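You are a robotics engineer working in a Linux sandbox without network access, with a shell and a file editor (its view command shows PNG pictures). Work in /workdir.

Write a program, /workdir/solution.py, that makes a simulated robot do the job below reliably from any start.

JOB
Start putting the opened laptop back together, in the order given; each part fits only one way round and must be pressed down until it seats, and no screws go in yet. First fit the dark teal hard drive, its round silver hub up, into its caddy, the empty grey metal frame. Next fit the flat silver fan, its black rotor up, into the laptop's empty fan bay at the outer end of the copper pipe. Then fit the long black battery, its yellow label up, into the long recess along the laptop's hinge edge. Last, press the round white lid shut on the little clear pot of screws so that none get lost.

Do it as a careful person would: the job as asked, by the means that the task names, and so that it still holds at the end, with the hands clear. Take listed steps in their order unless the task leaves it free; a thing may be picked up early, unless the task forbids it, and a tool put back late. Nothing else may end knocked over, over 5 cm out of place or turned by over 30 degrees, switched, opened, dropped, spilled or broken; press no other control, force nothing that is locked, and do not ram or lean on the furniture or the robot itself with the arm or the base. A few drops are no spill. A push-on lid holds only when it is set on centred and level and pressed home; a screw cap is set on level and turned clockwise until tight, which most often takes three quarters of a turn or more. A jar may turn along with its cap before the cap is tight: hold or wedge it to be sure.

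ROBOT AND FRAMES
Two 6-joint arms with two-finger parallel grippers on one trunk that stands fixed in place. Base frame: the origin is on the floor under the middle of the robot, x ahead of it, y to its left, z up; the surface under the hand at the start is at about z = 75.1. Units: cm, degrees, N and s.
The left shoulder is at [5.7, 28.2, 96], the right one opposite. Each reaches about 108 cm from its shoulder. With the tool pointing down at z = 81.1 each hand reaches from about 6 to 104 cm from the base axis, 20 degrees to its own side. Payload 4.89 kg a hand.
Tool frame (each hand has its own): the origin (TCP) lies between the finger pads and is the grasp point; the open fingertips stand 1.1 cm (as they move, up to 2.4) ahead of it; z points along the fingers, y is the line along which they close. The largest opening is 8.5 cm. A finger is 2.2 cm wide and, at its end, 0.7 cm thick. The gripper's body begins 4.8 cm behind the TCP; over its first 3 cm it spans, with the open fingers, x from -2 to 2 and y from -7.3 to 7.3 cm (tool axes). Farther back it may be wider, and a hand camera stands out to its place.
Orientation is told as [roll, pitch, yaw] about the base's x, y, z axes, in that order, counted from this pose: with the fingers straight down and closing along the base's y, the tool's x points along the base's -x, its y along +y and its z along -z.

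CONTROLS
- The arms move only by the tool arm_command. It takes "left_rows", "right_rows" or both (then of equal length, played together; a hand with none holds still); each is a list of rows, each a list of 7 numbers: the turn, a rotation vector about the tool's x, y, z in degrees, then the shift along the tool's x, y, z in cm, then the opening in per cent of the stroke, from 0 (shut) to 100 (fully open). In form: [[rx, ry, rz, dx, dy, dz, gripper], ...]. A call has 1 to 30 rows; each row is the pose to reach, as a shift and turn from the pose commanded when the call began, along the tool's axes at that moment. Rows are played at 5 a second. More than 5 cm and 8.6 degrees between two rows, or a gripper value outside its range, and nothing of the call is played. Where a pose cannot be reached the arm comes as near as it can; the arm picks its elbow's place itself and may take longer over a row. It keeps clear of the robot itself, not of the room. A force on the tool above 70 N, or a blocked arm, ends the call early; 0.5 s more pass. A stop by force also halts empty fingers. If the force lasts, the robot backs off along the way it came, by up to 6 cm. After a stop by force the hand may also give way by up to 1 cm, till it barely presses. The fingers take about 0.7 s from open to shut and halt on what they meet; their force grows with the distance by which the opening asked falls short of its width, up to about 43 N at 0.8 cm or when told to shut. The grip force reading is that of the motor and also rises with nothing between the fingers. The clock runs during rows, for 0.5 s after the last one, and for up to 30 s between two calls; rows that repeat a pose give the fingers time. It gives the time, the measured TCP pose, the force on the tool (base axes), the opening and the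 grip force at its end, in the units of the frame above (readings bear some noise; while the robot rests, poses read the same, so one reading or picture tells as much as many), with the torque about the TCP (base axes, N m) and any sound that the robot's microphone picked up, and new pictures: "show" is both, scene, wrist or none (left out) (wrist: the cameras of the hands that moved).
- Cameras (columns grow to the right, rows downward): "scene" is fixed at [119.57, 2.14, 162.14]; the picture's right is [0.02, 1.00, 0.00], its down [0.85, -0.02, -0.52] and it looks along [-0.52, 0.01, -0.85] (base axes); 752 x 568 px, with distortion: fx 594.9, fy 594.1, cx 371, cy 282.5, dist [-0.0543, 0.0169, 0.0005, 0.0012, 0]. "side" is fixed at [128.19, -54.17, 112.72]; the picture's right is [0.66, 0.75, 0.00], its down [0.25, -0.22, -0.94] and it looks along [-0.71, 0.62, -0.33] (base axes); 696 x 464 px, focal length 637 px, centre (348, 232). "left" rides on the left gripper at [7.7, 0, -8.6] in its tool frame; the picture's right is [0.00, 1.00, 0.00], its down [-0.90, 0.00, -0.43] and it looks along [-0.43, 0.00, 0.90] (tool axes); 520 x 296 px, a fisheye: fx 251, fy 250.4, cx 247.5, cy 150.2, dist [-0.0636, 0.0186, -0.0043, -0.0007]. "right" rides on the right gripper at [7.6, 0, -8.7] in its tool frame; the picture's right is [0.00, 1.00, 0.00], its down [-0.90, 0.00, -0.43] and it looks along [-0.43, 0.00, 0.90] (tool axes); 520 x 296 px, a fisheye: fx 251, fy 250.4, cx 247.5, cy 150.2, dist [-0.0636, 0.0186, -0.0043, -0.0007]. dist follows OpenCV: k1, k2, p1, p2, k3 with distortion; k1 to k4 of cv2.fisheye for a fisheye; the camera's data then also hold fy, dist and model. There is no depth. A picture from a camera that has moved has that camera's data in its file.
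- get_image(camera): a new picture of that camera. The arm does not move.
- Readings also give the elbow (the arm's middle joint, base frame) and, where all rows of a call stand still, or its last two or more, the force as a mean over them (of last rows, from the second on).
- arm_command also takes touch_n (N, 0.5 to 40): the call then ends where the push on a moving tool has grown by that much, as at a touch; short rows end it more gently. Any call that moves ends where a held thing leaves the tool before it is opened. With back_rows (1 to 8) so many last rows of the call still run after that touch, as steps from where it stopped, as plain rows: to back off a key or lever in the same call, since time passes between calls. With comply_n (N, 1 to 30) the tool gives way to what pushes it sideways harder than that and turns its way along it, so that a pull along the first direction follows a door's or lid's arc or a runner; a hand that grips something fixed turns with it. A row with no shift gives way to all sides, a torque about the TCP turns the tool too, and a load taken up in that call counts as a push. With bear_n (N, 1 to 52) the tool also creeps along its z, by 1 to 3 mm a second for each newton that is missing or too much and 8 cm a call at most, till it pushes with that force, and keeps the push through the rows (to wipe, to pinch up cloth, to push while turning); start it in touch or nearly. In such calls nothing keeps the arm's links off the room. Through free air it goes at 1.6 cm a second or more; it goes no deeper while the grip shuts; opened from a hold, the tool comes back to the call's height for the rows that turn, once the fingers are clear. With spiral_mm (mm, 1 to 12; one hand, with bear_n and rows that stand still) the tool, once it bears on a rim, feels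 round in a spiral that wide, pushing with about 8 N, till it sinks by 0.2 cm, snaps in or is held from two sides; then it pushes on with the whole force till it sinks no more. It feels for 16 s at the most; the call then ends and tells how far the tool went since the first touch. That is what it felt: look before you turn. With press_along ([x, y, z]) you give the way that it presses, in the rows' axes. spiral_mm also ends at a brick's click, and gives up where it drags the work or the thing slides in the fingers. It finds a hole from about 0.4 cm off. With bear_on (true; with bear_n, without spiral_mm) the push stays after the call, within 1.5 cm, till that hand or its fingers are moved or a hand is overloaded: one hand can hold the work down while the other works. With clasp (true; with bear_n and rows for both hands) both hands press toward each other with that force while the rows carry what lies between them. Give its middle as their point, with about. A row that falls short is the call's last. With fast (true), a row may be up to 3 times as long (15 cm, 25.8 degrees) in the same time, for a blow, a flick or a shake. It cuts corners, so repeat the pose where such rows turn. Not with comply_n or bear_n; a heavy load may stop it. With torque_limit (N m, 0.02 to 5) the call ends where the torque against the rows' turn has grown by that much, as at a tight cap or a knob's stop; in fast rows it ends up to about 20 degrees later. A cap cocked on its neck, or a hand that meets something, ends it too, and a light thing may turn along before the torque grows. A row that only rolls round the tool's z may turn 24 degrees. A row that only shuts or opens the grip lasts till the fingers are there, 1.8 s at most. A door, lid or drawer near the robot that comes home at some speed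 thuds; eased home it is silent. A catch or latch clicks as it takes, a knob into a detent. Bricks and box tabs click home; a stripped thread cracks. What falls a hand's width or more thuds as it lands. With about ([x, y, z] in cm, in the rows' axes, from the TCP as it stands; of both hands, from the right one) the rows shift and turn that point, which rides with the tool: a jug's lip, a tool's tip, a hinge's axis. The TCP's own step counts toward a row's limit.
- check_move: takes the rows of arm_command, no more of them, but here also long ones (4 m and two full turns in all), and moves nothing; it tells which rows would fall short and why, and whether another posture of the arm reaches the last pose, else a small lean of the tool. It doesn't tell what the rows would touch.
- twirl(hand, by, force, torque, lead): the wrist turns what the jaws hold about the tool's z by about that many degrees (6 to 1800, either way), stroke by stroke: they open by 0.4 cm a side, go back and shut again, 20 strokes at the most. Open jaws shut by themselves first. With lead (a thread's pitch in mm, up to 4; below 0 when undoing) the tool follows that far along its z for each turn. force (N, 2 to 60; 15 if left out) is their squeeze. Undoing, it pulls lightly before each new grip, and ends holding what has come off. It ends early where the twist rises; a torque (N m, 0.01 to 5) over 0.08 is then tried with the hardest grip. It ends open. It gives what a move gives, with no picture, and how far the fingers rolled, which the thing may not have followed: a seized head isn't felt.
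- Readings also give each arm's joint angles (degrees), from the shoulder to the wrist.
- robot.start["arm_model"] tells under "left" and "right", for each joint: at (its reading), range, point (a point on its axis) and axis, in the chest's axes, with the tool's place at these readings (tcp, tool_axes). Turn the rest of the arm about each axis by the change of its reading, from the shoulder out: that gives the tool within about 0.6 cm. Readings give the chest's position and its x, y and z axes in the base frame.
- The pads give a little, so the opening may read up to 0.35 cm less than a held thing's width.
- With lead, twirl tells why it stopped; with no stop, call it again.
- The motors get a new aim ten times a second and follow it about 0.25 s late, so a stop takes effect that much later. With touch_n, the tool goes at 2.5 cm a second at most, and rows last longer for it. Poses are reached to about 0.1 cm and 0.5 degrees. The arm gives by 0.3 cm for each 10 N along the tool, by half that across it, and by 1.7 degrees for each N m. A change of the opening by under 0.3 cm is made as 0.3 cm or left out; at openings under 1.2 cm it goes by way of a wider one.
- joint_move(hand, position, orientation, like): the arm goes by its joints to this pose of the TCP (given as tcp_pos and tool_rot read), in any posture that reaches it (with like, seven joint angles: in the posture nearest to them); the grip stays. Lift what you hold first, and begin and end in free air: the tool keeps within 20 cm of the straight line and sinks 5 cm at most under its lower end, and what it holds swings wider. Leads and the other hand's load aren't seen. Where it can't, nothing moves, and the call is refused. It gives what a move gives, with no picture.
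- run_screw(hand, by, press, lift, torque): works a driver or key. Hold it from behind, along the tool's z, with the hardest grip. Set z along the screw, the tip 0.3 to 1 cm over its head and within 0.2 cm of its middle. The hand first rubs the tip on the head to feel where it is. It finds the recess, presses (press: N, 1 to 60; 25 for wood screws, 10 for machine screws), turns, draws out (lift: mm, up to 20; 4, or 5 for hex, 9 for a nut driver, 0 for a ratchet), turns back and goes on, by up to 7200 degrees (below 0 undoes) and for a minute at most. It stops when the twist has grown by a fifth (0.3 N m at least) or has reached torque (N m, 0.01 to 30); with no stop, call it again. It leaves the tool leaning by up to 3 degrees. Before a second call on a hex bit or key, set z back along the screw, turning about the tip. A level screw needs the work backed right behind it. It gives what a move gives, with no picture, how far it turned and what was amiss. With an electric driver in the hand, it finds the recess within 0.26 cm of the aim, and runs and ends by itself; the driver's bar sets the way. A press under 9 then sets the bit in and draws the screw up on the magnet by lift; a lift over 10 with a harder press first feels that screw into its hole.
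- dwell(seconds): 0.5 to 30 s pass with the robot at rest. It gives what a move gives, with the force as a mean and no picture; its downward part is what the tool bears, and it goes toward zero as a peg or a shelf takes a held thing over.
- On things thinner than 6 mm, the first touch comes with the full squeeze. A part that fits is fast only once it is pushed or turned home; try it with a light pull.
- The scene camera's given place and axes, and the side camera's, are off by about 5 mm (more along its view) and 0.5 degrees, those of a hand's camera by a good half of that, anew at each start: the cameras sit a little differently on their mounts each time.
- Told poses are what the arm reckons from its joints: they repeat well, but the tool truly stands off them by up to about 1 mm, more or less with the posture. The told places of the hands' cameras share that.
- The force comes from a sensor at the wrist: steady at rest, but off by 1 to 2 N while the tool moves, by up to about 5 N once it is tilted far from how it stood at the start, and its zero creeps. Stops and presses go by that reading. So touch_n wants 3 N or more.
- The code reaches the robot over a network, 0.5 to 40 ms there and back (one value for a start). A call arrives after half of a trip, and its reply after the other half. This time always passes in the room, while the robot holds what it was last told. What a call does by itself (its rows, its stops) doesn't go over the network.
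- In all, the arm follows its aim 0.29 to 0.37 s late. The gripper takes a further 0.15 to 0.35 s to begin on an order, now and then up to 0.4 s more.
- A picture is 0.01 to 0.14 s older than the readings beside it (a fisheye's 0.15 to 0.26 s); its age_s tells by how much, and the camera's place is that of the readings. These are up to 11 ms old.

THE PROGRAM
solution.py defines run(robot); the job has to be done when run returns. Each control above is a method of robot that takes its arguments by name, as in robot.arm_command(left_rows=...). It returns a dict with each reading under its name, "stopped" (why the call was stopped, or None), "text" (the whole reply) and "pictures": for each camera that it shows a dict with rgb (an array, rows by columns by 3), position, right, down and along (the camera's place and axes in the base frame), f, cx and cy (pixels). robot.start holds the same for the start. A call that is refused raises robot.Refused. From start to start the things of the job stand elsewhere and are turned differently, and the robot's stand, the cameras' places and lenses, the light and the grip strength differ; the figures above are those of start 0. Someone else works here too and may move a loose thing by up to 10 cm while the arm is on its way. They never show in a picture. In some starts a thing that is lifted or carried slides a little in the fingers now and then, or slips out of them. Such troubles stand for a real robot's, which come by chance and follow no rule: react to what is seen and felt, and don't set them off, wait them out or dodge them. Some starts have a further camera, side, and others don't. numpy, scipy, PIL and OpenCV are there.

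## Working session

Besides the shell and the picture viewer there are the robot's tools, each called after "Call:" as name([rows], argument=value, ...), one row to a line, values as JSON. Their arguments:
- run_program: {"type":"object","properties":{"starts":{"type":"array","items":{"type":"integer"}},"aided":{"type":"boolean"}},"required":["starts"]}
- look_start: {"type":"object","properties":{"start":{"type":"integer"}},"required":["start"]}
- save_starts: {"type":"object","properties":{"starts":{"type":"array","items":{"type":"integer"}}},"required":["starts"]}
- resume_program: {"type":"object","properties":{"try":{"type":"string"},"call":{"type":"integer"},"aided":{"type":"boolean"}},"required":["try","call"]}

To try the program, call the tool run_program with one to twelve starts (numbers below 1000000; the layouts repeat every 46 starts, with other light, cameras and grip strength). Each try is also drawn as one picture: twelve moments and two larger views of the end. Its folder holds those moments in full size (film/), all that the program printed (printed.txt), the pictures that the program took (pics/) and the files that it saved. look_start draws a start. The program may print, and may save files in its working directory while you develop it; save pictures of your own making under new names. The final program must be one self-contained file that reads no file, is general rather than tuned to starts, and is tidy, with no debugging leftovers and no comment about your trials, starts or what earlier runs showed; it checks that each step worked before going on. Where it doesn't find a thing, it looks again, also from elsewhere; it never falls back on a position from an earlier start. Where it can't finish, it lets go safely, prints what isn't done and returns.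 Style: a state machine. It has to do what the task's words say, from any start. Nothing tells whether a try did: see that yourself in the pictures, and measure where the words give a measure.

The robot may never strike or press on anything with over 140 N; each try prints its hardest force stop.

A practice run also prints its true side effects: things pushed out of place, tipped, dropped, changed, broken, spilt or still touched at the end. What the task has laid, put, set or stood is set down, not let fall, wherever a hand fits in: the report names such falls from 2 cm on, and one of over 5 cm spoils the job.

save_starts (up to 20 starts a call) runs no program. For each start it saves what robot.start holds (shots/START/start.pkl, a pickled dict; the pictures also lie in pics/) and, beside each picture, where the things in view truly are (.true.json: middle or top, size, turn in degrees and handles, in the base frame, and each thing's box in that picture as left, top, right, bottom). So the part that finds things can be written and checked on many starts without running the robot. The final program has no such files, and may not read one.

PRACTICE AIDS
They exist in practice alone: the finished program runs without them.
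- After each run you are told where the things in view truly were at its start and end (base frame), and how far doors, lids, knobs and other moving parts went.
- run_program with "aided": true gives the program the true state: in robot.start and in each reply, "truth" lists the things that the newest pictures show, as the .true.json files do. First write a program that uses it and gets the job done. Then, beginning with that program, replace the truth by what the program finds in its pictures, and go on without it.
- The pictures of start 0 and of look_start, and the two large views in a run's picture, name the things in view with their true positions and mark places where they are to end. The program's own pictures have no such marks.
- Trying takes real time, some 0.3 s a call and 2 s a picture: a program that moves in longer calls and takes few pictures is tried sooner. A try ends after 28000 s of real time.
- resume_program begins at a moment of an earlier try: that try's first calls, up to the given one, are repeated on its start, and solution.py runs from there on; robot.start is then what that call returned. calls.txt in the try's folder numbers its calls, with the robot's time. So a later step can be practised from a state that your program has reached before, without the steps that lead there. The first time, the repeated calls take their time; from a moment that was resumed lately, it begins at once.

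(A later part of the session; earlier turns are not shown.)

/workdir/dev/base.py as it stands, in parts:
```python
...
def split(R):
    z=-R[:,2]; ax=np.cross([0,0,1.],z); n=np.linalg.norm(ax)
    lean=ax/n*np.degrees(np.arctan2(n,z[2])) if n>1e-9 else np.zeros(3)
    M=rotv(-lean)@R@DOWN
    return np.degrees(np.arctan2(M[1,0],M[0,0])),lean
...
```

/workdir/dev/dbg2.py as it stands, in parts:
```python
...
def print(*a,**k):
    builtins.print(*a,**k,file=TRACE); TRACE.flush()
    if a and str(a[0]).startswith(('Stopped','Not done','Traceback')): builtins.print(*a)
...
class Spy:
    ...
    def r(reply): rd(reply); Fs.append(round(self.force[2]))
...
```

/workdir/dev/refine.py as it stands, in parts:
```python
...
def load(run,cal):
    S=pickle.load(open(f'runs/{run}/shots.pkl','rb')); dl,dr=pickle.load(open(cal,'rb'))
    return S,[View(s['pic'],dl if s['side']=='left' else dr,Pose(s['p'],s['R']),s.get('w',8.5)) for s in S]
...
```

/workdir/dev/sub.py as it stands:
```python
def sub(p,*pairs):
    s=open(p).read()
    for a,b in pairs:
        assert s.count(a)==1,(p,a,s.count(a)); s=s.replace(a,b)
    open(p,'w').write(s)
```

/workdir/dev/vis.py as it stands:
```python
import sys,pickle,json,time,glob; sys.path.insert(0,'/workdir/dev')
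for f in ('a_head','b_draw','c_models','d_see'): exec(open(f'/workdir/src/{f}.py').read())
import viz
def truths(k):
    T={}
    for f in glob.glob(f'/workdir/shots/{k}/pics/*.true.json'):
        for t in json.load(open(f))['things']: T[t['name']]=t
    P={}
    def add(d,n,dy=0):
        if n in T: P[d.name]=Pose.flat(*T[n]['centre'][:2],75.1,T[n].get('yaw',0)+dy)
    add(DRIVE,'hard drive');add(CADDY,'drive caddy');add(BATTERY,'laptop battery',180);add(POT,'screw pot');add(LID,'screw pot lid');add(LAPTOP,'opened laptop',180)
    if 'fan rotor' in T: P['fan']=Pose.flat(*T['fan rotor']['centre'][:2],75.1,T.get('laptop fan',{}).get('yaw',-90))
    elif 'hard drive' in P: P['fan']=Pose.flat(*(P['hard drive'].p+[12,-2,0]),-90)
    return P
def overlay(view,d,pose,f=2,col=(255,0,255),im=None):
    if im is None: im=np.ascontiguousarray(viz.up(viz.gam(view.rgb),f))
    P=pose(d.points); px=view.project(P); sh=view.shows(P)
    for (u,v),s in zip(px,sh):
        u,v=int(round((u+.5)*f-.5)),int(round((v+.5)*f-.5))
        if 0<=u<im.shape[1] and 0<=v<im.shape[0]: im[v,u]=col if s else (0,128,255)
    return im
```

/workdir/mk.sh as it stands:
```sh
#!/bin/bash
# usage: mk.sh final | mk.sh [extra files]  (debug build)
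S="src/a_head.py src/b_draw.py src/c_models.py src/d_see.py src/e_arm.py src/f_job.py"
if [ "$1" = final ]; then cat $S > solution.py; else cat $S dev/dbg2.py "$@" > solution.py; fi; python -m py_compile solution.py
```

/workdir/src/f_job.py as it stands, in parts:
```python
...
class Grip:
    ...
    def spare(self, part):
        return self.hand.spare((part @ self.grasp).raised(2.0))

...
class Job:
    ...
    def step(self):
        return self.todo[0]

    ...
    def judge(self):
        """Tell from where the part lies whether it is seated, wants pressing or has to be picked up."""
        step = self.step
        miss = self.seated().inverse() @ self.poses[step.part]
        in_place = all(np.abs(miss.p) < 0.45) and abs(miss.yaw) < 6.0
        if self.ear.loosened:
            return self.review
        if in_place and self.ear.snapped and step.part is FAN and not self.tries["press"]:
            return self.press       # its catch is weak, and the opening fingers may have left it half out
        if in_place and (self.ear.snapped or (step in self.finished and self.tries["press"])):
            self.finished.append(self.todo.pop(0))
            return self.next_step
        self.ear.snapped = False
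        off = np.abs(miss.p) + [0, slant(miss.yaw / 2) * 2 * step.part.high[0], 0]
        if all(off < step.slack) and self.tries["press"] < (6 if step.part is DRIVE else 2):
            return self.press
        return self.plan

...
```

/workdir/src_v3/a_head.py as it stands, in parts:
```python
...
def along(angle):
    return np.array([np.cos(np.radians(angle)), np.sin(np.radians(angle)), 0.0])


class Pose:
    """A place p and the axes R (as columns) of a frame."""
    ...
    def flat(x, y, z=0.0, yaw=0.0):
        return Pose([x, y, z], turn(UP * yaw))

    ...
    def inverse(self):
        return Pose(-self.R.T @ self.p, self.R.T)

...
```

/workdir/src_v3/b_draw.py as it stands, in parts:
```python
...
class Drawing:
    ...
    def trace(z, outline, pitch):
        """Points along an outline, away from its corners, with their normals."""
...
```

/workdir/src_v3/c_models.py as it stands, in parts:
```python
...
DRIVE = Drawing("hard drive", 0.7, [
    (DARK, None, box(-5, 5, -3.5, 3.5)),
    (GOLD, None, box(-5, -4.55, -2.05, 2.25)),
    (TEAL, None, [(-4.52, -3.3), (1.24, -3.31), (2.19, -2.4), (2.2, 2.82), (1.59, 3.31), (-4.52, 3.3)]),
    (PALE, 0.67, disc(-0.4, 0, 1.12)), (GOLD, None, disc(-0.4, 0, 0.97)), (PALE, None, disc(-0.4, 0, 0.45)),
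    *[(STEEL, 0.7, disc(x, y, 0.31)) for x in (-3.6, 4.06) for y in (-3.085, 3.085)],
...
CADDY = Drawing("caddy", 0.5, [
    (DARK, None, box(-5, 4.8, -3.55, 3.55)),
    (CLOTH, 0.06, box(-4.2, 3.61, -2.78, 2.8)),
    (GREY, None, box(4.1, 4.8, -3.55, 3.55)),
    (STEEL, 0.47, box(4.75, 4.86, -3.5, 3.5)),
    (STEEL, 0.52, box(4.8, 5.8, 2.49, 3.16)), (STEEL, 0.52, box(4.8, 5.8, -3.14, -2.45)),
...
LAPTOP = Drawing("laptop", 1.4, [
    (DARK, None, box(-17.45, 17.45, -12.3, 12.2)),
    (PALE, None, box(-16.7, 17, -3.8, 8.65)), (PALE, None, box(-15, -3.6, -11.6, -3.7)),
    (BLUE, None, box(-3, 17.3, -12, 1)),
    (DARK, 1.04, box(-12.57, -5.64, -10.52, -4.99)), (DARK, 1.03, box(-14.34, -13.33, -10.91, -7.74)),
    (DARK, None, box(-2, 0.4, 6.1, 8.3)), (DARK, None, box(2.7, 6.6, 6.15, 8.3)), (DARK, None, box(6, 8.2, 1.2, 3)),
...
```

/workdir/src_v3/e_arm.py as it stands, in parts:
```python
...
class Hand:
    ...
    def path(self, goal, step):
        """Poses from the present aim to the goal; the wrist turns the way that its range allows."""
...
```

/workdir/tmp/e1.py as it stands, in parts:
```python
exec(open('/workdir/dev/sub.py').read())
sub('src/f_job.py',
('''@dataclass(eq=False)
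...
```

```bash
cd /workdir && python - <<'E'
import sys; sys.path.insert(0,'dev')
from sub import sub
sub('src/f_job.py',("# its catch is weak, and the opening fingers may have left it half out","# its catch is weak, so it gets a last light press"))
E
for f in runs/0{17,18,19,21,22,29,35}*/printed.txt; do l=$(tail -1 $f); if echo "$l" | grep -qE " p[0-9]? f| c ASIDE| l c"; then echo $(echo $f | cut -d/ -f2) $l; fi; done; sed -n 8,45p runs/035_start133/trace.txt | cut -c1-190
```

```text
019_start63 hard drive f p ASIDE SLIP f p c l g f P f fan f SLIDE f p c SLIP f p c l g f battery f p c SLIP f p SLIP f p f SLIDE
029_start125 hard drive f p c l c l c l g f P f fan f p c l g f battery f p c l g f lid f p c l g f
035_start133 hard drive f p c l l c l g f P f fan f p c l g f battery f p c l g f lid f p c l g f
t46 c20 PICK hard drive [left] left hold 0 0 0 spare 20.8 1.1 aside None
     v6 hard drive (74.01 22.97 75.10 | 0.08 t0.0) fit 1.00 shown 1.00 moved 0.03 
     feel True off goal (0.08 0.00 0.18 | 0.02 t0.1) tip -0.02 F [ 0.3 -0.2  0.2] w 8.13
     v7 hard drive (74.03 22.95 75.10 | 0.03 t0.0) fit 0.98 shown 1.00 moved 0.03 
     v8 HELD (-0.02 0.02 -1.94 | 0.09 t0.4) [0.99, 0.99, 0.99, 0.99]
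t65 c32 CARRY hard drive [left] held (-0.02 0.02 -1.94 | 0.09 t0.4) w 6.95
     v9 HELD (-0.04 0.06 -1.94 | 0.12 t0.4) [0.97, 0.98, 0.98, 0.98]
     v10 HELD (-0.08 0.01 -1.95 | 0.06 t0.4) [0.97, 0.98, 0.99, 0.98]
     v10 caddy (77.04 -13.39 75.10 | -131.28 t0.0) fit 0.56 shown 0.37 moved 0.04 
t71 c37 LOWER hard drive [left] held (-0.08 0.01 -1.95 | 0.06 t0.4) w 6.95
     v11 HELD (-0.04 -0.00 -1.96 | 0.13 t0.4) [0.97, 0.98, 0.98, 0.98]
     v11 caddy (77.04 -13.40 75.10 | -131.28 t0.0) fit 0.59 shown 0.07 moved 0.01 
     feel True off goal (-0.01 0.05 0.76 | -0.18 t0.1) tip 1.05 F [0.9 0.1 1.8] w 6.95
     feel True off goal (0.04 -0.15 1.04 | 0.22 t0.1) tip 1.09 F [ 0.2 -0.5  0.7] w 6.95
t96 c54 LOWER hard drive [left] held (-0.04 -0.00 -1.96 | 0.13 t0.4) w 6.95
     v12 HELD (-0.00 0.00 -1.96 | 0.14 t0.4) [0.98, 0.98, 0.98, 0.98]
     v12 caddy (76.75 -13.13 75.10 | -131.29 t0.0) fit 0.07 shown 0.07 moved 0.01 
t98 c56 CARRY hard drive [left] held (-0.00 0.00 -1.96 | 0.14 t0.4) w 6.95
     v13 HELD (-0.00 0.00 -1.96 | 0.15 t0.4) [0.98, 0.99, 0.99, 0.99]
     v14 HELD (-0.03 -0.00 -1.96 | 0.20 t0.4) [0.98, 0.99, 0.99, 0.99]
     v14 caddy (77.01 -13.40 75.10 | -131.30 t0.0) fit 0.54 shown 0.37 moved 0.38 
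t100 c59 LOWER hard drive [left] held (-0.03 -0.00 -1.96 | 0.20 t0.4) w 6.95
     v15 HELD (-0.04 0.01 -1.97 | 0.19 t0.4) [0.97, 0.98, 0.98, 0.98]
     v15 caddy (77.03 -13.39 75.10 | -131.30 t0.0) fit 0.67 shown 0.07 moved 0.02 
     feel True off goal (0.01 0.05 0.74 | -0.30 t0.1) tip 1.04 F [ 0.6 -0.3  0.6] w 6.95
     feel True off goal (0.01 0.01 0.70 | 0.20 t0.3) tip 0.75 F [ 0.5 -0.3  1.3] w 6.95
t122 c74 LET_GO hard drive [left] held (-0.04 0.01 -1.97 | 0.19 t0.4) w 6.95 miss (0.27 -0.03 0.35 | 0.19 t0.3)
t126 c76 FIND hard drive [left] 
     v16 REC hard drive (76.88 -12.85 75.33 | -131.20 t2.4) fit 1.00 shown 1.00 [0.99, 0.76, 0.99, 0.76, 0.09, 0.09, 1.0, 0.76, 0.05]
     v17 REC caddy (76.65 -13.05 75.10 | -131.19 t0.0) fit 0.77 shown 0.47 [0.77, 0.77, 0.44, 0.61, 0.32, 0.57, 0.07, 0.24]
t135 c83 JUDGE hard drive [left] miss (0.25 0.03 0.17 | -0.01 t2.4) snapped False
t135 c83 PRESS hard drive [left] 
     v18 hard drive (76.87 -12.83 75.33 | -131.24 t2.4) fit 0.99 shown 0.61 moved 0.02 
     feel True off goal (-0.01 0.01 0.72 | -0.10 t0.2) tip 1.05 F [0.5 0.2 0.9] w 3.5
      >> t146 heard: snap
     push [2, 2] sank 0.03 True
t150 c92 FIND hard drive [left] 
     v19 REC hard drive (77.12 -12.64 75.10 | -131.21 t0.0) fit 0.99 shown 1.00 [0.99, 0.99, 0.99, 0.99, 0.09, 0.12, 0.99, 0.99, 0.05]
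```

```bash
cd /workdir && python - <<'E'
import glob,re
# unexpected moves of a thing between two sightings while the hand is empty
for f in sorted(sum((glob.glob(f'runs/{r}*/trace.txt') for r in '017 018 019 021 022 029 035'.split()),[])):
    last={};st=None;out=[]
    for l in open(f):
        m=re.match(r't\d+ c\d+ (\w+) (.*?) \[',l)
        if m:
            st=m.groups()
            if st[0] in('CARRY','PUT_ASIDE','LET_GO','SLIDE'): last.pop(st[1],None)
            if st[0]=='SLIDE': last.clear()
        m=re.match(r'\s+v\d+ (?:REC )?(hard drive|caddy|fan|battery|lid|pot|laptop) \(([-\d.]+) ([-\d.]+).*fit ([\d.]+)',l)
        if m and float(m.group(4))>.7:
            n=m.group(1);p=(float(m.group(2)),float(m.group(3)))
            if n in last and st[0]!='SLIDE':
                d=((p[0]-last[n][0])**2+(p[1]-last[n][1])**2)**.5
                if d>1.2: out.append((n,st,round(d,1)))
            if st[0]!='SLIDE': last[n]=p
    if out: print(f.split('/')[1],out[:5])
E
```

```text
(no output)
```

```bash
cd /workdir && python - <<'E'
import glob,re,pickle,numpy as np
n=0
for f in sorted(sum((glob.glob(f'runs/{r}*/log.pkl') for r in '017 018 019 021 022 029 035'.split()),[])):
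    L=pickle.load(open(f,'rb')); seen=set(); out=[]; n+=1
    for v in L:
        for fit in v['fits']:
            name,p,R,q,sh,scr,gp,gR=fit
            if name in seen or q<.7: continue
            seen.add(name); d=np.linalg.norm((p-gp)[:2])
            if d>2.8: out.append((name,round(d,1),np.round(p[:2],1).tolist(),round(v['time'])))
        if 'miss' in v and v['miss'][0] not in seen: out.append(('miss',v['miss'][0],np.round(v['miss'][1][:2],1).tolist()))
    if out: print(f.split('/')[1],out[:5])
print(n)
E
```

```text
035_start128 [('miss', 'hard drive', [99.2, 23.0]), ('miss', 'hard drive', [99.2, 23.0])]
56
```

```bash
cd /workdir && python - <<'E'
import glob,re,pickle,json,numpy as np
names={'hard drive':'hard drive','caddy':'drive caddy','fan':'fan rotor','battery':'laptop battery','lid':'screw pot lid','pot':'screw pot','laptop':'opened laptop'}
def truth(k):
    T={}
    for j in glob.glob(f'shots/{k}/**/*.true.json',recursive=True):
        d=json.load(open(j)); d=d if isinstance(d,list) else d.get('things',d)
        for t in d: T[t['name']]=t.get('middle') or t.get('top')
    return T
n=0
for f in sorted(sum((glob.glob(f'runs/{r}*/log.pkl') for r in '017 018 019 021 022 029 035'.split()),[])):
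    k=int(f.split('start')[1].split('/')[0])%46; T=truth(k)
    L=pickle.load(open(f,'rb')); seen=set(); out=[]
    for v in L:
        for name,p,R,q,*_ in v['fits']:
            if name in seen or q<.7: continue
            seen.add(name); t=T.get(names[name])
            if t is None: continue
            n+=1; d=np.linalg.norm(p[:2]-np.array(t[:2]))
            if d>1.0: out.append((name,round(d,1),round(v['time'])))
    if out: print(f.split('/')[1],out)
print(n)
E
sed -n 1,16p runs/035_start128/trace.txt | cut -c1-200
```

```text
0
t0 c0 SURVEY hard drive [left] 
     v1 laptop (49.60 8.36 75.10 | 91.02 t0.0) fit 0.93 shown 1.39 moved 0.99 [-0.03  0.3   0.02 -0.06  0.4  -0.05]
t34 c14 FIND hard drive [left] 
     v4 REC hard drive None [0.07, 0.06, 0.1, 0.11, 0.08, 0.09, 0.11, 0.13]
     v6 REC hard drive None [0.07, 0.06, 0.11, 0.12, 0.06, 0.07, 0.09, 0.09]
     v7 REC hard drive (79.00 12.98 75.10 | -0.09 t0.0) fit 1.00 shown 1.00 [0.99, 1.0, 0.99, 1.0, 0.13, 0.12, 1.0, 1.0, 0.13]
     v8 REC caddy (77.97 -15.47 75.10 | -116.45 t0.0) fit 0.79 shown 1.00 [0.79, 0.0, 0.0, 0.0, 0.0, 0.0, 0.79, 0.19]
t71 c33 JUDGE hard drive [left] miss (-25.38 -11.76 -0.06 | 116.36 t0.0) snapped False
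t71 c33 PLAN hard drive [left] 
t71 c33 PICK hard drive [left] right hold 0 0 5 spare 1.7 10.7 aside None
     v9 laptop (49.56 8.35 75.10 | 91.29 t0.0) fit 0.92 shown 1.55 moved 0.05 [ 0.53 -0.04 -0.5  -0.28  0.16  0.06]
     v12 hard drive (78.92 12.98 75.10 | 0.07 t0.0) fit 1.00 shown 1.00 moved 0.07 
     feel False off goal (-0.00 0.01 0.15 | 0.23 t0.2) tip -0.05 F [-0.4  0.3  3.1] w 8.13
     v13 hard drive (78.93 13.00 75.10 | 0.04 t0.0) fit 0.98 shown 1.00 moved 0.01 
     v14 HELD (-0.02 0.01 -2.07 | 0.55 t4.9) [0.96, 0.96, 0.96, 0.96]
      >> t112 STOP stopped in row 2 (right hand): the held thing left the tool; the commanded pose is now the measured 
```

```bash
cd /workdir && ls shots/3 shots/3/* | head -20; grep -n -A10 "def truths" dev/vis.py
```

```text
shots/3/start.pkl

shots/3:
pics
start.pkl

shots/3/pics:
000_left.json
000_left.png
000_left.true.json
000_right.json
000_right.png
000_right.true.json
000_scene.json
000_scene.png
000_scene.true.json
000_side.json
000_side.png
000_side.true.json
4:def truths(k):
5-    T={}
6-    for f in glob.glob(f'/workdir/shots/{k}/pics/*.true.json'):
7-        for t in json.load(open(f))['things']: T[t['name']]=t
8-    P={}
9-    def add(d,n,dy=0):
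10-        if n in T: P[d.name]=Pose.flat(*T[n]['centre'][:2],75.1,T[n].get('yaw',0)+dy)
11-    add(DRIVE,'hard drive');add(CADDY,'drive caddy');add(BATTERY,'laptop battery',180);add(POT,'screw pot');add(LID,'screw pot lid');add(LAPTOP,'opened laptop',180)
12-    if 'fan rotor' in T: P['fan']=Pose.flat(*T['fan rotor']['centre'][:2],75.1,T.get('laptop fan',{}).get('yaw',-90))
13-    elif 'hard drive' in P: P['fan']=Pose.flat(*(P['hard drive'].p+[12,-2,0]),-90)
14-    return P
```

```bash
cd /workdir && python - <<'E'
import glob,re,pickle,json,numpy as np
names={'hard drive':'hard drive','caddy':'drive caddy','fan':'fan rotor','battery':'laptop battery','lid':'screw pot lid','pot':'screw pot','laptop':'opened laptop'}
def truth(k):
    T={}
    for j in glob.glob(f'shots/{k}/pics/*.true.json'):
        for t in json.load(open(j))['things']: T[t['name']]=t.get('centre')
    return T
n=0
for f in sorted(sum((glob.glob(f'runs/{r}*/log.pkl') for r in '017 018 019 021 022 029 035'.split()),[])):
    k=int(f.split('start')[1].split('/')[0])%46; T=truth(k)
    L=pickle.load(open(f,'rb')); seen=set(); out=[]
    for v in L:
        for name,p,R,q,*_ in v['fits']:
            if name in seen or q<.7: continue
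            seen.add(name); t=T.get(names[name])
            if t is None: continue
            n+=1; d=np.linalg.norm(p[:2]-np.array(t[:2]))
            if d>1.0: out.append((name,round(d,1),round(v['time'])))
    if out: print(f.split('/')[1],out)
print(n)
E
```

```text
338
```

```bash
cd /workdir && cat > dev/x11.py <<'E'

_done=set(); _rng=[None]
def _inject(name,which):
    f=getattr(Job,name)
    def g(self):
        key=(name,self.step.part.name)
        if key not in _done and _rng[0].uniform()<(0.5 if name=='press' else 0.85):
            d=getattr(self.step,which); r=_rng[0]; p=self.poses[d]
            dist=r.choice([0.4,0.8,1.5,3,6,10]); yaw=r.choice([0,1])*r.uniform(-25,25)*(not d.round)*(0.3 if d is LAPTOP else 1)
            for _ in range(30):
                new=Pose.flat(*(p.p+along(r.uniform(0,360))*dist),p.yaw+yaw)
                if name!='pick' or self.grip.spare(new)>0.5: break
            else: new=p
            if name=='press':
                if d is DRIVE: self.poses[CADDY]=new@p.inverse()@self.poses[CADDY]; self.poses[d]=new; SUM.append('<%s %.1f %.0f>'%(d.name,dist,yaw))
            else: self.poses[d]=new; SUM.append('<%s %.1f %.0f>'%(d.name,dist,yaw))
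            print('INJECT',name,d.name,dist,yaw)
        _done.add(key)
        return f(self)
    g.__name__=name; setattr(Job,name,g)
_inject('pick','part'); _inject('carry','holder'); _inject('press','part')
_run2=run
def run(robot):
    _done.clear(); _rng[0]=np.random.default_rng(int(abs(robot.start['left_tcp_pos'][0]*100+robot.start['right_tcp_pos'][1]*37)))
    _run2(robot)
E
./mk.sh dev/x11.py
```

```text
(no output)
```

Call:
run_program(starts=[46,48,51,58,71,73,91,99])

```text
start 46: the program ran to its end; ended at 115 s after 75 calls; force stops 0; side effects: none; picture: runs/043_start46/film.png
truly, at the start (base frame, cm): drive caddy middle [94.7, 3.3, 75.4], turned -9.0 degrees; opened laptop middle [54.1, 14.6, 76.5], turned 91.0 degrees; screw pot middle [60.3, -9.0, 76.1], turned -90.0 degrees; laptop screen lid middle [54.0, 14.6, 75.3], turned to -0.0 degrees (shut 0.0, open 130.0); wireless card middle [56.9, 9.9, 76.7], turned 91.0 degrees; screw pot lid middle [57.0, -18.0, 75.4], turned -90.0 degrees; 4 GB memory module middle [47.8, 6.7, 76.6], turned 91.0 degrees; laptop battery middle [68.6, 11.4, 75.5], turned -90.0 degrees; toothbrush middle [54.9, -8.3, 75.8], turned 23.0 degrees; copper heat sink middle [56.4, 3.5, 76.6], turned 91.0 degrees; hard drive middle [79.0, 18.0, 75.4], turned 0.0 degrees; solid state drive middle [75.5, -33.0, 75.4], turned -98.0 degrees; 8 GB memory module middle [82.0, -40.0, 75.2], turned -78.0 degrees; steel parts dish middle [90.0, 33.0, 76.6], turned -90.0 degrees
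truly, at the end (base frame, cm): drive caddy middle [94.8, 3.7, 75.4], turned -8.0 degrees; opened laptop middle [54.1, 14.6, 76.5], turned 91.0 degrees; screw pot middle [60.3, -9.0, 76.1], turned -90.0 degrees; screw pot lid middle [57.0, -18.0, 75.4], turned -90.0 degrees; solid state drive middle [75.5, -33.0, 75.4], turned -98.0 degrees; laptop screen lid middle [54.0, 14.6, 75.3], turned to -0.0 degrees (shut 0.0, open 130.0)
truly, parts that move: laptop screen lid turns from 0 (shut) to 130 (open) degrees: -0 at the start, -0 to -0 on the way, -0 at the end; fan rotor turns from 0 (shut) to 360 (open) degrees: 0 at the start, 0 to 0 on the way, 0 at the end
Stopped: the hard drive or its place is out of reach
Not done: fit the hard drive into its caddy
Not done: fit the fan into its bay
Not done: fit the battery into its recess
Not done: press the lid shut on the pot of screws
hard drive f <hard drive 0.8 15> p f p c l g f <hard drive 10.0 15> P

start 48: the program ran to its end; ended at 507 s after 341 calls; force stops 0; side effects: none; picture: runs/043_start48/film.png
truly, at the start (base frame, cm): drive caddy middle [81.5, 9.5, 75.4], turned 156.0 degrees; opened laptop middle [49.6, 18.3, 76.5], turned -89.0 degrees; screw pot middle [60.3, -4.0, 76.1], turned -90.0 degrees; screw pot lid middle [57.0, -13.0, 75.4], turned -90.0 degrees; toothbrush middle [54.9, -3.3, 75.8], turned 23.0 degrees; 4 GB memory module middle [55.9, 26.2, 76.6], turned -89.0 degrees; caddy screw middle [88.0, 38.0, 76.3], turned -90.0 degrees; copper heat sink middle [47.3, 29.5, 76.6], turned -89.0 degrees; hard drive middle [79.0, 23.0, 75.4], turned 0.0 degrees; caddy screw middle [90.0, 36.0, 76.3], turned -90.0 degrees; steel parts dish middle [90.0,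 38.0, 76.6], turned -90.0 degrees; laptop battery middle [68.6, 16.4, 75.5], turned -90.0 degrees; solid state drive middle [75.5, -28.0, 75.4], turned -98.0 degrees; wireless card middle [46.8, 23.1, 76.7], turned -89.0 degrees; laptop screen lid middle [49.7, 18.3, 75.3], turned to -0.0 degrees (shut 0.0, open 130.0); fan rotor middle [91.0, 21.0, 75.4], turned to 0.0 degrees (shut 0.0, open 360.0)
truly, at the end (base frame, cm): drive caddy middle [81.7, 9.9, 75.4], turned 156.0 degrees; opened laptop middle [49.6, 18.3, 76.5], turned -89.0 degrees; screw pot middle [60.4, -3.9, 76.1], turned -90.0 degrees; copper heat sink middle [47.3, 29.5, 76.6], turned -89.0 degrees; laptop fan middle [44.2, 29.3, 76.5], turned -89.0 degrees; fan rotor middle [43.6, 29.5, 76.5], turned to 0.0 degrees (shut 0.0, open 360.0); wireless card middle [46.8, 23.1, 76.7], turned -89.0 degrees; 4 GB memory module middle [55.9, 26.3, 76.6], turned -89.0 degrees; laptop battery middle [39.0, 17.5, 76.6], turned -89.0 degrees; laptop screen lid middle [49.7, 18.3, 75.3], turned to -0.0 degrees (shut 0.0, open 130.0); laptop charger cord middle [74.3, -67.2, 77.6]
truly, parts that move: laptop screen lid turns from 0 (shut) to 130 (open) degrees: -0 at the start, -0 to -0 on the way, -0 at the end; fan rotor turns from 0 (shut) to 360 (open) degrees: 0 at the start, 0 to 0.1 on the way, 0 at the end
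hard drive f p <caddy 0.4 0> c l g f P f fan f p c l pop g f P f battery f <battery 3.0 0> p f p <laptop 3.0 -0> c ASIDE g f p c l g f lid f <lid 6.0 0> p f p <pot 10.0 -0> c ASIDE g f p c l g f

start 51: the program ran to its end; ended at 715 s after 473 calls; force stops 0; side effects: none; picture: runs/043_start51/film.png
truly, at the start (base frame, cm): drive caddy middle [80.4, -14.6, 75.4], turned 89.0 degrees; opened laptop middle [54.6, 13.3, 76.5], turned -89.0 degrees; screw pot middle [65.3, -9.0, 76.1], turned -90.0 degrees; screw pot lid middle [62.0, -18.0, 75.4], turned -90.0 degrees; 4 GB memory module middle [60.9, 21.2, 76.6], turned -89.0 degrees; toothbrush middle [59.9, -8.3, 75.8], turned 23.0 degrees; copper heat sink middle [52.3, 24.5, 76.6], turned -89.0 degrees; hard drive middle [84.0, 18.0, 75.4], turned 0.0 degrees; laptop battery middle [73.6, 11.4, 75.5], turned -90.0 degrees; wireless card middle [51.8, 18.1, 76.7], turned -89.0 degrees; steel parts dish middle [95.0, 33.0, 76.6], turned -90.0 degrees; laptop screen lid middle [54.7, 13.3, 75.3], turned to -0.0 degrees (shut 0.0, open 130.0); solid state drive middle [80.5, -33.0, 75.4], turned -98.0 degrees; fan rotor middle [96.0, 16.0, 75.4], turned to 0.0 degrees (shut 0.0, open 360.0); laptop fan middle [96.6, 15.8, 75.4], turned -90.0 degrees
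truly, at the end (base frame, cm): drive caddy middle [78.3, -14.0, 75.4], turned 102.0 degrees; opened laptop middle [54.6, 13.3, 76.5], turned -89.0 degrees; screw pot middle [65.4, -9.0, 76.1], turned -90.0 degrees; copper heat sink middle [52.3, 24.5, 76.6], turned -89.0 degrees; laptop fan middle [49.2, 24.4, 76.5], turned -88.0 degrees; fan rotor middle [48.6, 24.5, 76.5], turned to 0.2 degrees (shut 0.0, open 360.0); wireless card middle [51.8, 18.1, 76.7], turned -89.0 degrees; 4 GB memory module middle [60.9, 21.3, 76.6], turned -89.0 degrees; laptop battery middle [43.9, 12.5, 76.6], turned -89.0 degrees
truly, parts that move: laptop screen lid turns from 0 (shut) to 130 (open) degrees: -0 at the start, -0 to -0 on the way, -0 at the end; fan rotor turns from 0 (shut) to 360 (open) degrees: 0 at the start, 0 to 0.3 on the way, 0.2 at the end
hard drive f <hard drive 6.0 17> p f p <caddy 1.5 -0> c ASIDE g f p c l l c ASIDE g f p shut f p1 c l g f <hard drive 6.0 -0> P f P f fan f SLIDE f p <laptop 0.8 -1> c ASIDE g f p c l g pop f P f battery f p <laptop 0.4 0> c l g f lid f <lid 6.0 0> p f p <pot 3.0 -0> c ASIDE g f p c l g f

start 58: the program ran to its end; ended at 655 s after 428 calls; force stops 0; side effects: none; picture: runs/043_start58/film.png
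truly, at the start (base frame, cm): drive caddy middle [78.7, 7.7, 75.4], turned 168.0 degrees; opened laptop middle [49.6, 13.3, 76.5], turned -89.0 degrees; screw pot middle [60.3, -9.0, 76.1], turned -90.0 degrees; screw pot lid middle [57.0, -18.0, 75.4], turned -90.0 degrees; toothbrush middle [54.9, -8.3, 75.8], turned 23.0 degrees; solid state drive middle [75.5, -33.0, 75.4], turned -98.0 degrees; 4 GB memory module middle [55.9, 21.2, 76.6], turned -89.0 degrees; steel parts dish middle [90.0, 33.0, 76.6], turned -90.0 degrees; hard drive middle [79.0, 18.0, 75.4], turned 0.0 degrees; copper heat sink middle [47.3, 24.5, 76.6], turned -89.0 degrees; laptop battery middle [68.6, 11.4, 75.5], turned -90.0 degrees; wireless card middle [46.8, 18.1, 76.7], turned -89.0 degrees; 8 GB memory module middle [82.0, -40.0, 75.2], turned -78.0 degrees; fan rotor middle [91.0, 16.0, 75.4], turned to 0.0 degrees (shut 0.0, open 360.0); laptop screen lid middle [49.7, 13.3, 75.3], turned to -0.0 degrees (shut 0.0, open 130.0); laptop fan middle [91.6, 15.8, 75.4], turned -90.0 degrees
truly, at the end (base frame, cm): drive caddy middle [78.6, 8.2, 75.4], turned 168.0 degrees; opened laptop middle [49.6, 13.3, 76.5], turned -89.0 degrees; screw pot middle [60.4, -9.0, 76.1], turned -90.0 degrees; copper heat sink middle [47.3, 24.4, 76.6], turned -89.0 degrees; laptop fan middle [44.1, 24.3, 76.5], turned -89.0 degrees; fan rotor middle [43.6, 24.5, 76.5], turned to 0.1 degrees (shut 0.0, open 360.0); 4 GB memory module middle [55.8, 21.2, 76.6], turned -89.0 degrees; wireless card middle [46.8, 18.0, 76.7], turned -89.0 degrees; laptop battery middle [38.9, 12.4, 76.6], turned -88.0 degrees; solid state drive middle [75.5, -33.0, 75.4], turned -98.0 degrees; laptop screen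 lid middle [49.7, 13.3, 75.3], turned to -0.0 degrees (shut 0.0, open 130.0)
truly, parts that move: fan rotor turns from 0 (shut) to 360 (open) degrees: 0 at the start, 0 to 0.2 on the way, 0.1 at the end; laptop screen lid turns from 0 (shut) to 130 (open) degrees: -0 at the start, -0 to -0 on the way, -0 at the end
hard drive f <hard drive 3.0 3> p f p ASIDE g f p <caddy 1.5 3> c ASIDE g f p ASIDE g f p c l g f P f fan f <fan 0.4 -12> p <laptop 1.5 0> c ASIDE g f p c l g f P f battery f <battery 10.0 0> p f p <laptop 0.8 2> c ASIDE g f p c l g f lid f <lid 0.4 -0> p <pot 0.4 0> c l g f

start 71: the program ran to its end; ended at 730 s after 476 calls; force stops 0; side effects: none; picture: runs/043_start71/film.png
truly, at the start (base frame, cm): drive caddy middle [88.5, 8.0, 75.4], turned 162.0 degrees; opened laptop middle [49.6, 18.3, 76.5], turned -89.0 degrees; screw pot middle [60.3, -4.0, 76.1], turned -90.0 degrees; screw pot lid middle [57.0, -13.0, 75.4], turned -90.0 degrees; solid state drive middle [75.5, -28.0, 75.4], turned -98.0 degrees; toothbrush middle [54.9, -3.3, 75.8], turned 23.0 degrees; 4 GB memory module middle [55.9, 26.2, 76.6], turned -89.0 degrees; copper heat sink middle [47.3, 29.5, 76.6], turned -89.0 degrees; steel parts dish middle [90.0, 38.0, 76.6], turned -90.0 degrees; 8 GB memory module middle [82.0, -35.0, 75.2], turned -78.0 degrees; hard drive middle [79.0, 23.0, 75.4], turned 0.0 degrees; wireless card middle [46.8, 23.1, 76.7], turned -89.0 degrees; laptop battery middle [68.6, 16.4, 75.5], turned -90.0 degrees; wireless card screw middle [45.3, 23.0, 76.6], turned -89.0 degrees; laptop charging plug middle [96.5, -23.9, 75.5], turned 0.0 degrees; laptop screen lid middle [49.7, 18.3, 75.3], turned to -0.0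 degrees (shut 0.0, open 130.0)
truly, at the end (base frame, cm): drive caddy middle [88.6, 8.5, 75.4], turned 162.0 degrees; opened laptop middle [49.6, 18.3, 76.5], turned -89.0 degrees; screw pot middle [60.4, -3.9, 76.1], turned -90.0 degrees; copper heat sink middle [47.3, 29.4, 76.6], turned -89.0 degrees; laptop fan middle [44.1, 29.3, 76.5], turned -89.0 degrees; fan rotor middle [43.5, 29.4, 76.5], turned to 0.1 degrees (shut 0.0, open 360.0); wireless card middle [46.8, 23.0, 76.7], turned -89.0 degrees; 4 GB memory module middle [55.8, 26.2, 76.6], turned -89.0 degrees; laptop battery middle [38.9, 17.4, 76.6], turned -89.0 degrees; laptop screen lid middle [49.7, 18.3, 75.3], turned to -0.0 degrees (shut 0.0, open 130.0); laptop charger cord middle [74.3, -67.2, 77.6]
truly, parts that move: laptop screen lid turns from 0 (shut) to 130 (open) degrees: -0 at the start, -0 to -0 on the way, -0 at the end; fan rotor turns from 0 (shut) to 360 (open) degrees: 0 at the start, 0 to 0.1 on the way, 0.1 at the end
hard drive f <hard drive 0.4 22> p f p ASIDE g f p <caddy 10.0 13> c ASIDE g f p ASIDE g f p c l g f <hard drive 0.4 -0> P f fan f <fan 3.0 -4> p f p <laptop 3.0 -0> c ASIDE g f p c l g f P f battery f <battery 0.4 -0> p <laptop 0.4 4> c ASIDE g f p c l g f lid f <lid 10.0 -0> p f p <pot 10.0 -0> c ASIDE g f p c l g f

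start 73: the program ran to its end; ended at 240 s after 157 calls; force stops 0; side effects: none; picture: runs/043_start73/film.png
truly, at the start (base frame, cm): drive caddy middle [89.0, 0.4, 75.4], turned 159.0 degrees; opened laptop middle [49.6, 13.3, 76.5], turned -89.0 degrees; screw pot middle [60.3, -9.0, 76.1], turned -90.0 degrees; caddy screw middle [88.0, 33.0, 76.3], turned -90.0 degrees; fan screw middle [88.5, 31.5, 76.3], turned -90.0 degrees; hard drive middle [79.0, 18.0, 75.4], turned 0.0 degrees; caddy screw middle [90.0, 31.0, 76.3], turned -90.0 degrees; steel parts dish middle [90.0, 33.0, 76.6], turned -90.0 degrees; 4 GB memory module middle [55.9, 21.2, 76.6], turned -89.0 degrees; screw pot lid middle [57.0, -18.0, 75.4], turned -90.0 degrees; solid state drive middle [75.5, -33.0, 75.4], turned -98.0 degrees; laptop battery middle [68.6, 11.4, 75.5], turned -90.0 degrees; copper heat sink middle [47.3, 24.5, 76.6], turned -89.0 degrees; fan rotor middle [91.0, 16.0, 75.4], turned to 0.0 degrees (shut 0.0, open 360.0); toothbrush middle [54.9, -8.3, 75.8], turned 23.0 degrees; laptop fan middle [91.6, 15.8, 75.4], turned -90.0 degrees
truly, at the end (base frame, cm): drive caddy middle [89.0, 0.7, 75.4], turned 159.0 degrees; opened laptop middle [49.6, 13.3, 76.5], turned -89.0 degrees; screw pot middle [60.3, -9.0, 76.1], turned -90.0 degrees; copper heat sink middle [47.3, 24.5, 76.6], turned -89.0 degrees; 4 GB memory module middle [55.9, 21.2, 76.6], turned -89.0 degrees; wireless card middle [46.8, 18.1, 76.7], turned -89.0 degrees; screw pot lid middle [57.0, -18.0, 75.4], turned -90.0 degrees; solid state drive middle [75.5, -33.0, 75.4], turned -98.0 degrees; laptop screen lid middle [49.7, 13.3, 75.3], turned to -0.0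 degrees (shut 0.0, open 130.0)
truly, parts that move: fan rotor turns from 0 (shut) to 360 (open) degrees: 0 at the start, 0 to 0 on the way, 0 at the end; laptop screen lid turns from 0 (shut) to 130 (open) degrees: -0 at the start, -0 to -0 on the way, -0 at the end
Stopped: the hard drive or its place is out of reach
Not done: fit the hard drive into its caddy
Not done: fit the fan into its bay
Not done: fit the battery into its recess
Not done: press the lid shut on the pot of screws
hard drive f p ASIDE g f p <caddy 10.0 -22> c ASIDE g f p ASIDE g f p c l g f <hard drive 10.0 0> P

start 91: the program ran to its end; ended at 630 s after 404 calls; force stops 0; side effects: none; picture: runs/043_start91/film.png
truly, at the start (base frame, cm): drive caddy middle [81.9, 6.7, 75.4], turned 140.0 degrees; opened laptop middle [52.5, 21.1, 76.5], turned 87.0 degrees; screw pot middle [60.3, -4.0, 76.1], turned -90.0 degrees; screw pot lid middle [57.0, -13.0, 75.4], turned -90.0 degrees; toothbrush middle [54.9, -3.3, 75.8], turned 23.0 degrees; copper heat sink middle [54.0, 9.8, 76.6], turned 87.0 degrees; laptop screen lid middle [52.4, 21.1, 75.3], turned to -0.0 degrees (shut 0.0, open 130.0); 4 GB memory module middle [45.7, 13.6, 76.6], turned 87.0 degrees; wireless card middle [55.0, 16.2, 76.7], turned 87.0 degrees; solid state drive middle [75.5, -28.0, 75.4], turned -98.0 degrees; laptop battery middle [68.6, 16.4, 75.5], turned -90.0 degrees; hard drive middle [79.0, 23.0, 75.4], turned 0.0 degrees; steel parts dish middle [90.0, 38.0, 76.6], turned -90.0 degrees; 8 GB memory module middle [82.0, -35.0, 75.2], turned -78.0 degrees
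truly, at the end (base frame, cm): drive caddy middle [82.1, 7.2, 75.4], turned 140.0 degrees; opened laptop middle [52.4, 21.1, 76.5], turned 87.0 degrees; screw pot middle [60.4, -3.9, 76.1], turned -90.0 degrees; laptop screen lid middle [52.4, 21.2, 75.3], turned to -0.0 degrees (shut 0.0, open 130.0); laptop battery middle [63.1, 21.2, 76.6], turned 87.0 degrees; laptop charger cord middle [74.3, -67.2, 77.6]; wireless card middle [54.9, 16.2, 76.7], turned 87.0 degrees; 4 GB memory module middle [45.7, 13.7, 76.6], turned 87.0 degrees; wireless card screw middle [56.4, 16.2, 76.6], turned 87.0 degrees
truly, parts that move: laptop screen lid turns from 0 (shut) to 130 (open) degrees: -0 at the start, -0 to -0 on the way, -0 at the end; fan rotor turns from 0 (shut) to 360 (open) degrees: 0 at the start, -7.3 to 0.1 on the way, -7.3 at the end
hard drive f <hard drive 1.5 0> p f p c l g f <hard drive 1.5 -16> P f P f fan f <fan 1.5 0> p f p <laptop 6.0 3> c ASIDE g f p c l g f P f battery f <battery 3.0 0> p f p <laptop 0.8 3> c ASIDE g f p c l g f lid f p <pot 3.0 -0> c ASIDE g f p c l g f

start 99: the program ran to its end; ended at 604 s after 392 calls; force stops 0; side effects: none; picture: runs/043_start99/film.png
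truly, at the start (base frame, cm): drive caddy middle [78.7, -18.1, 75.4], turned -126.0 degrees; opened laptop middle [44.6, 8.3, 76.5], turned -89.0 degrees; screw pot middle [55.3, -14.0, 76.1], turned -90.0 degrees; 4 GB memory module middle [50.9, 16.2, 76.6], turned -89.0 degrees; copper heat sink middle [42.3, 19.5, 76.6], turned -89.0 degrees; wireless card middle [41.8, 13.1, 76.7], turned -89.0 degrees; screw pot lid middle [52.0, -23.0, 75.4], turned -90.0 degrees; laptop screen lid middle [44.7, 8.3, 75.3], turned to -0.0 degrees (shut 0.0, open 130.0); toothbrush middle [49.9, -13.3, 75.8], turned 23.0 degrees; laptop battery middle [63.6, 6.4, 75.5], turned -90.0 degrees; solid state drive middle [70.5, -38.0, 75.4], turned -98.0 degrees; hard drive middle [74.0, 13.0, 75.4], turned 0.0 degrees; 8 GB memory module middle [77.0, -45.0, 75.2], turned -78.0 degrees; laptop charging plug middle [91.5, -33.9, 75.5], turned 0.0 degrees; steel parts dish middle [85.0, 28.0, 76.6], turned -90.0 degrees; fan rotor middle [86.0, 11.0, 75.4], turned to 0.0 degrees (shut 0.0, open 360.0)
truly, at the end (base frame, cm): drive caddy middle [78.9, -18.5, 75.4], turned -126.0 degrees; opened laptop middle [44.6, 8.3, 76.5], turned -89.0 degrees; screw pot middle [55.5, -14.0, 76.1], turned -90.0 degrees; copper heat sink middle [42.3, 19.4, 76.6], turned -89.0 degrees; laptop fan middle [39.2, 19.3, 76.5], turned -88.0 degrees; fan rotor middle [38.6, 19.5, 76.5], turned to 0.0 degrees (shut 0.0, open 360.0); solid state drive middle [70.5, -38.0, 75.4], turned -98.0 degrees; 4 GB memory module middle [50.9, 16.2, 76.6], turned -89.0 degrees; 8 GB memory module middle [77.0, -45.0, 75.2], turned -78.0 degrees; wireless card middle [41.8, 13.0, 76.7], turned -89.0 degrees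; laptop charger cord middle [69.3, -77.2, 77.6]; screw pot lid middle [55.5, -14.0, 77.1], turned -90.0 degrees
truly, parts that move: laptop screen lid turns from 0 (shut) to 130 (open) degrees: -0 at the start, -0 to -0 on the way, -0 at the end; fan rotor turns from 0 (shut) to 360 (open) degrees: 0 at the start, 0 to 0.1 on the way, 0 at the end
hard drive f <hard drive 6.0 12> p f p c l g f <hard drive 1.5 -0> P f P f fan f <fan 3.0 -1> p f p <laptop 3.0 0> c ASIDE g f p c l g pop f P f battery f <battery 0.4 0> p <laptop 10.0 -5> c ASIDE g f p c l g f lid f <lid 0.4 -0> p <pot 6.0 -0> c ASIDE g f p c l g f
```

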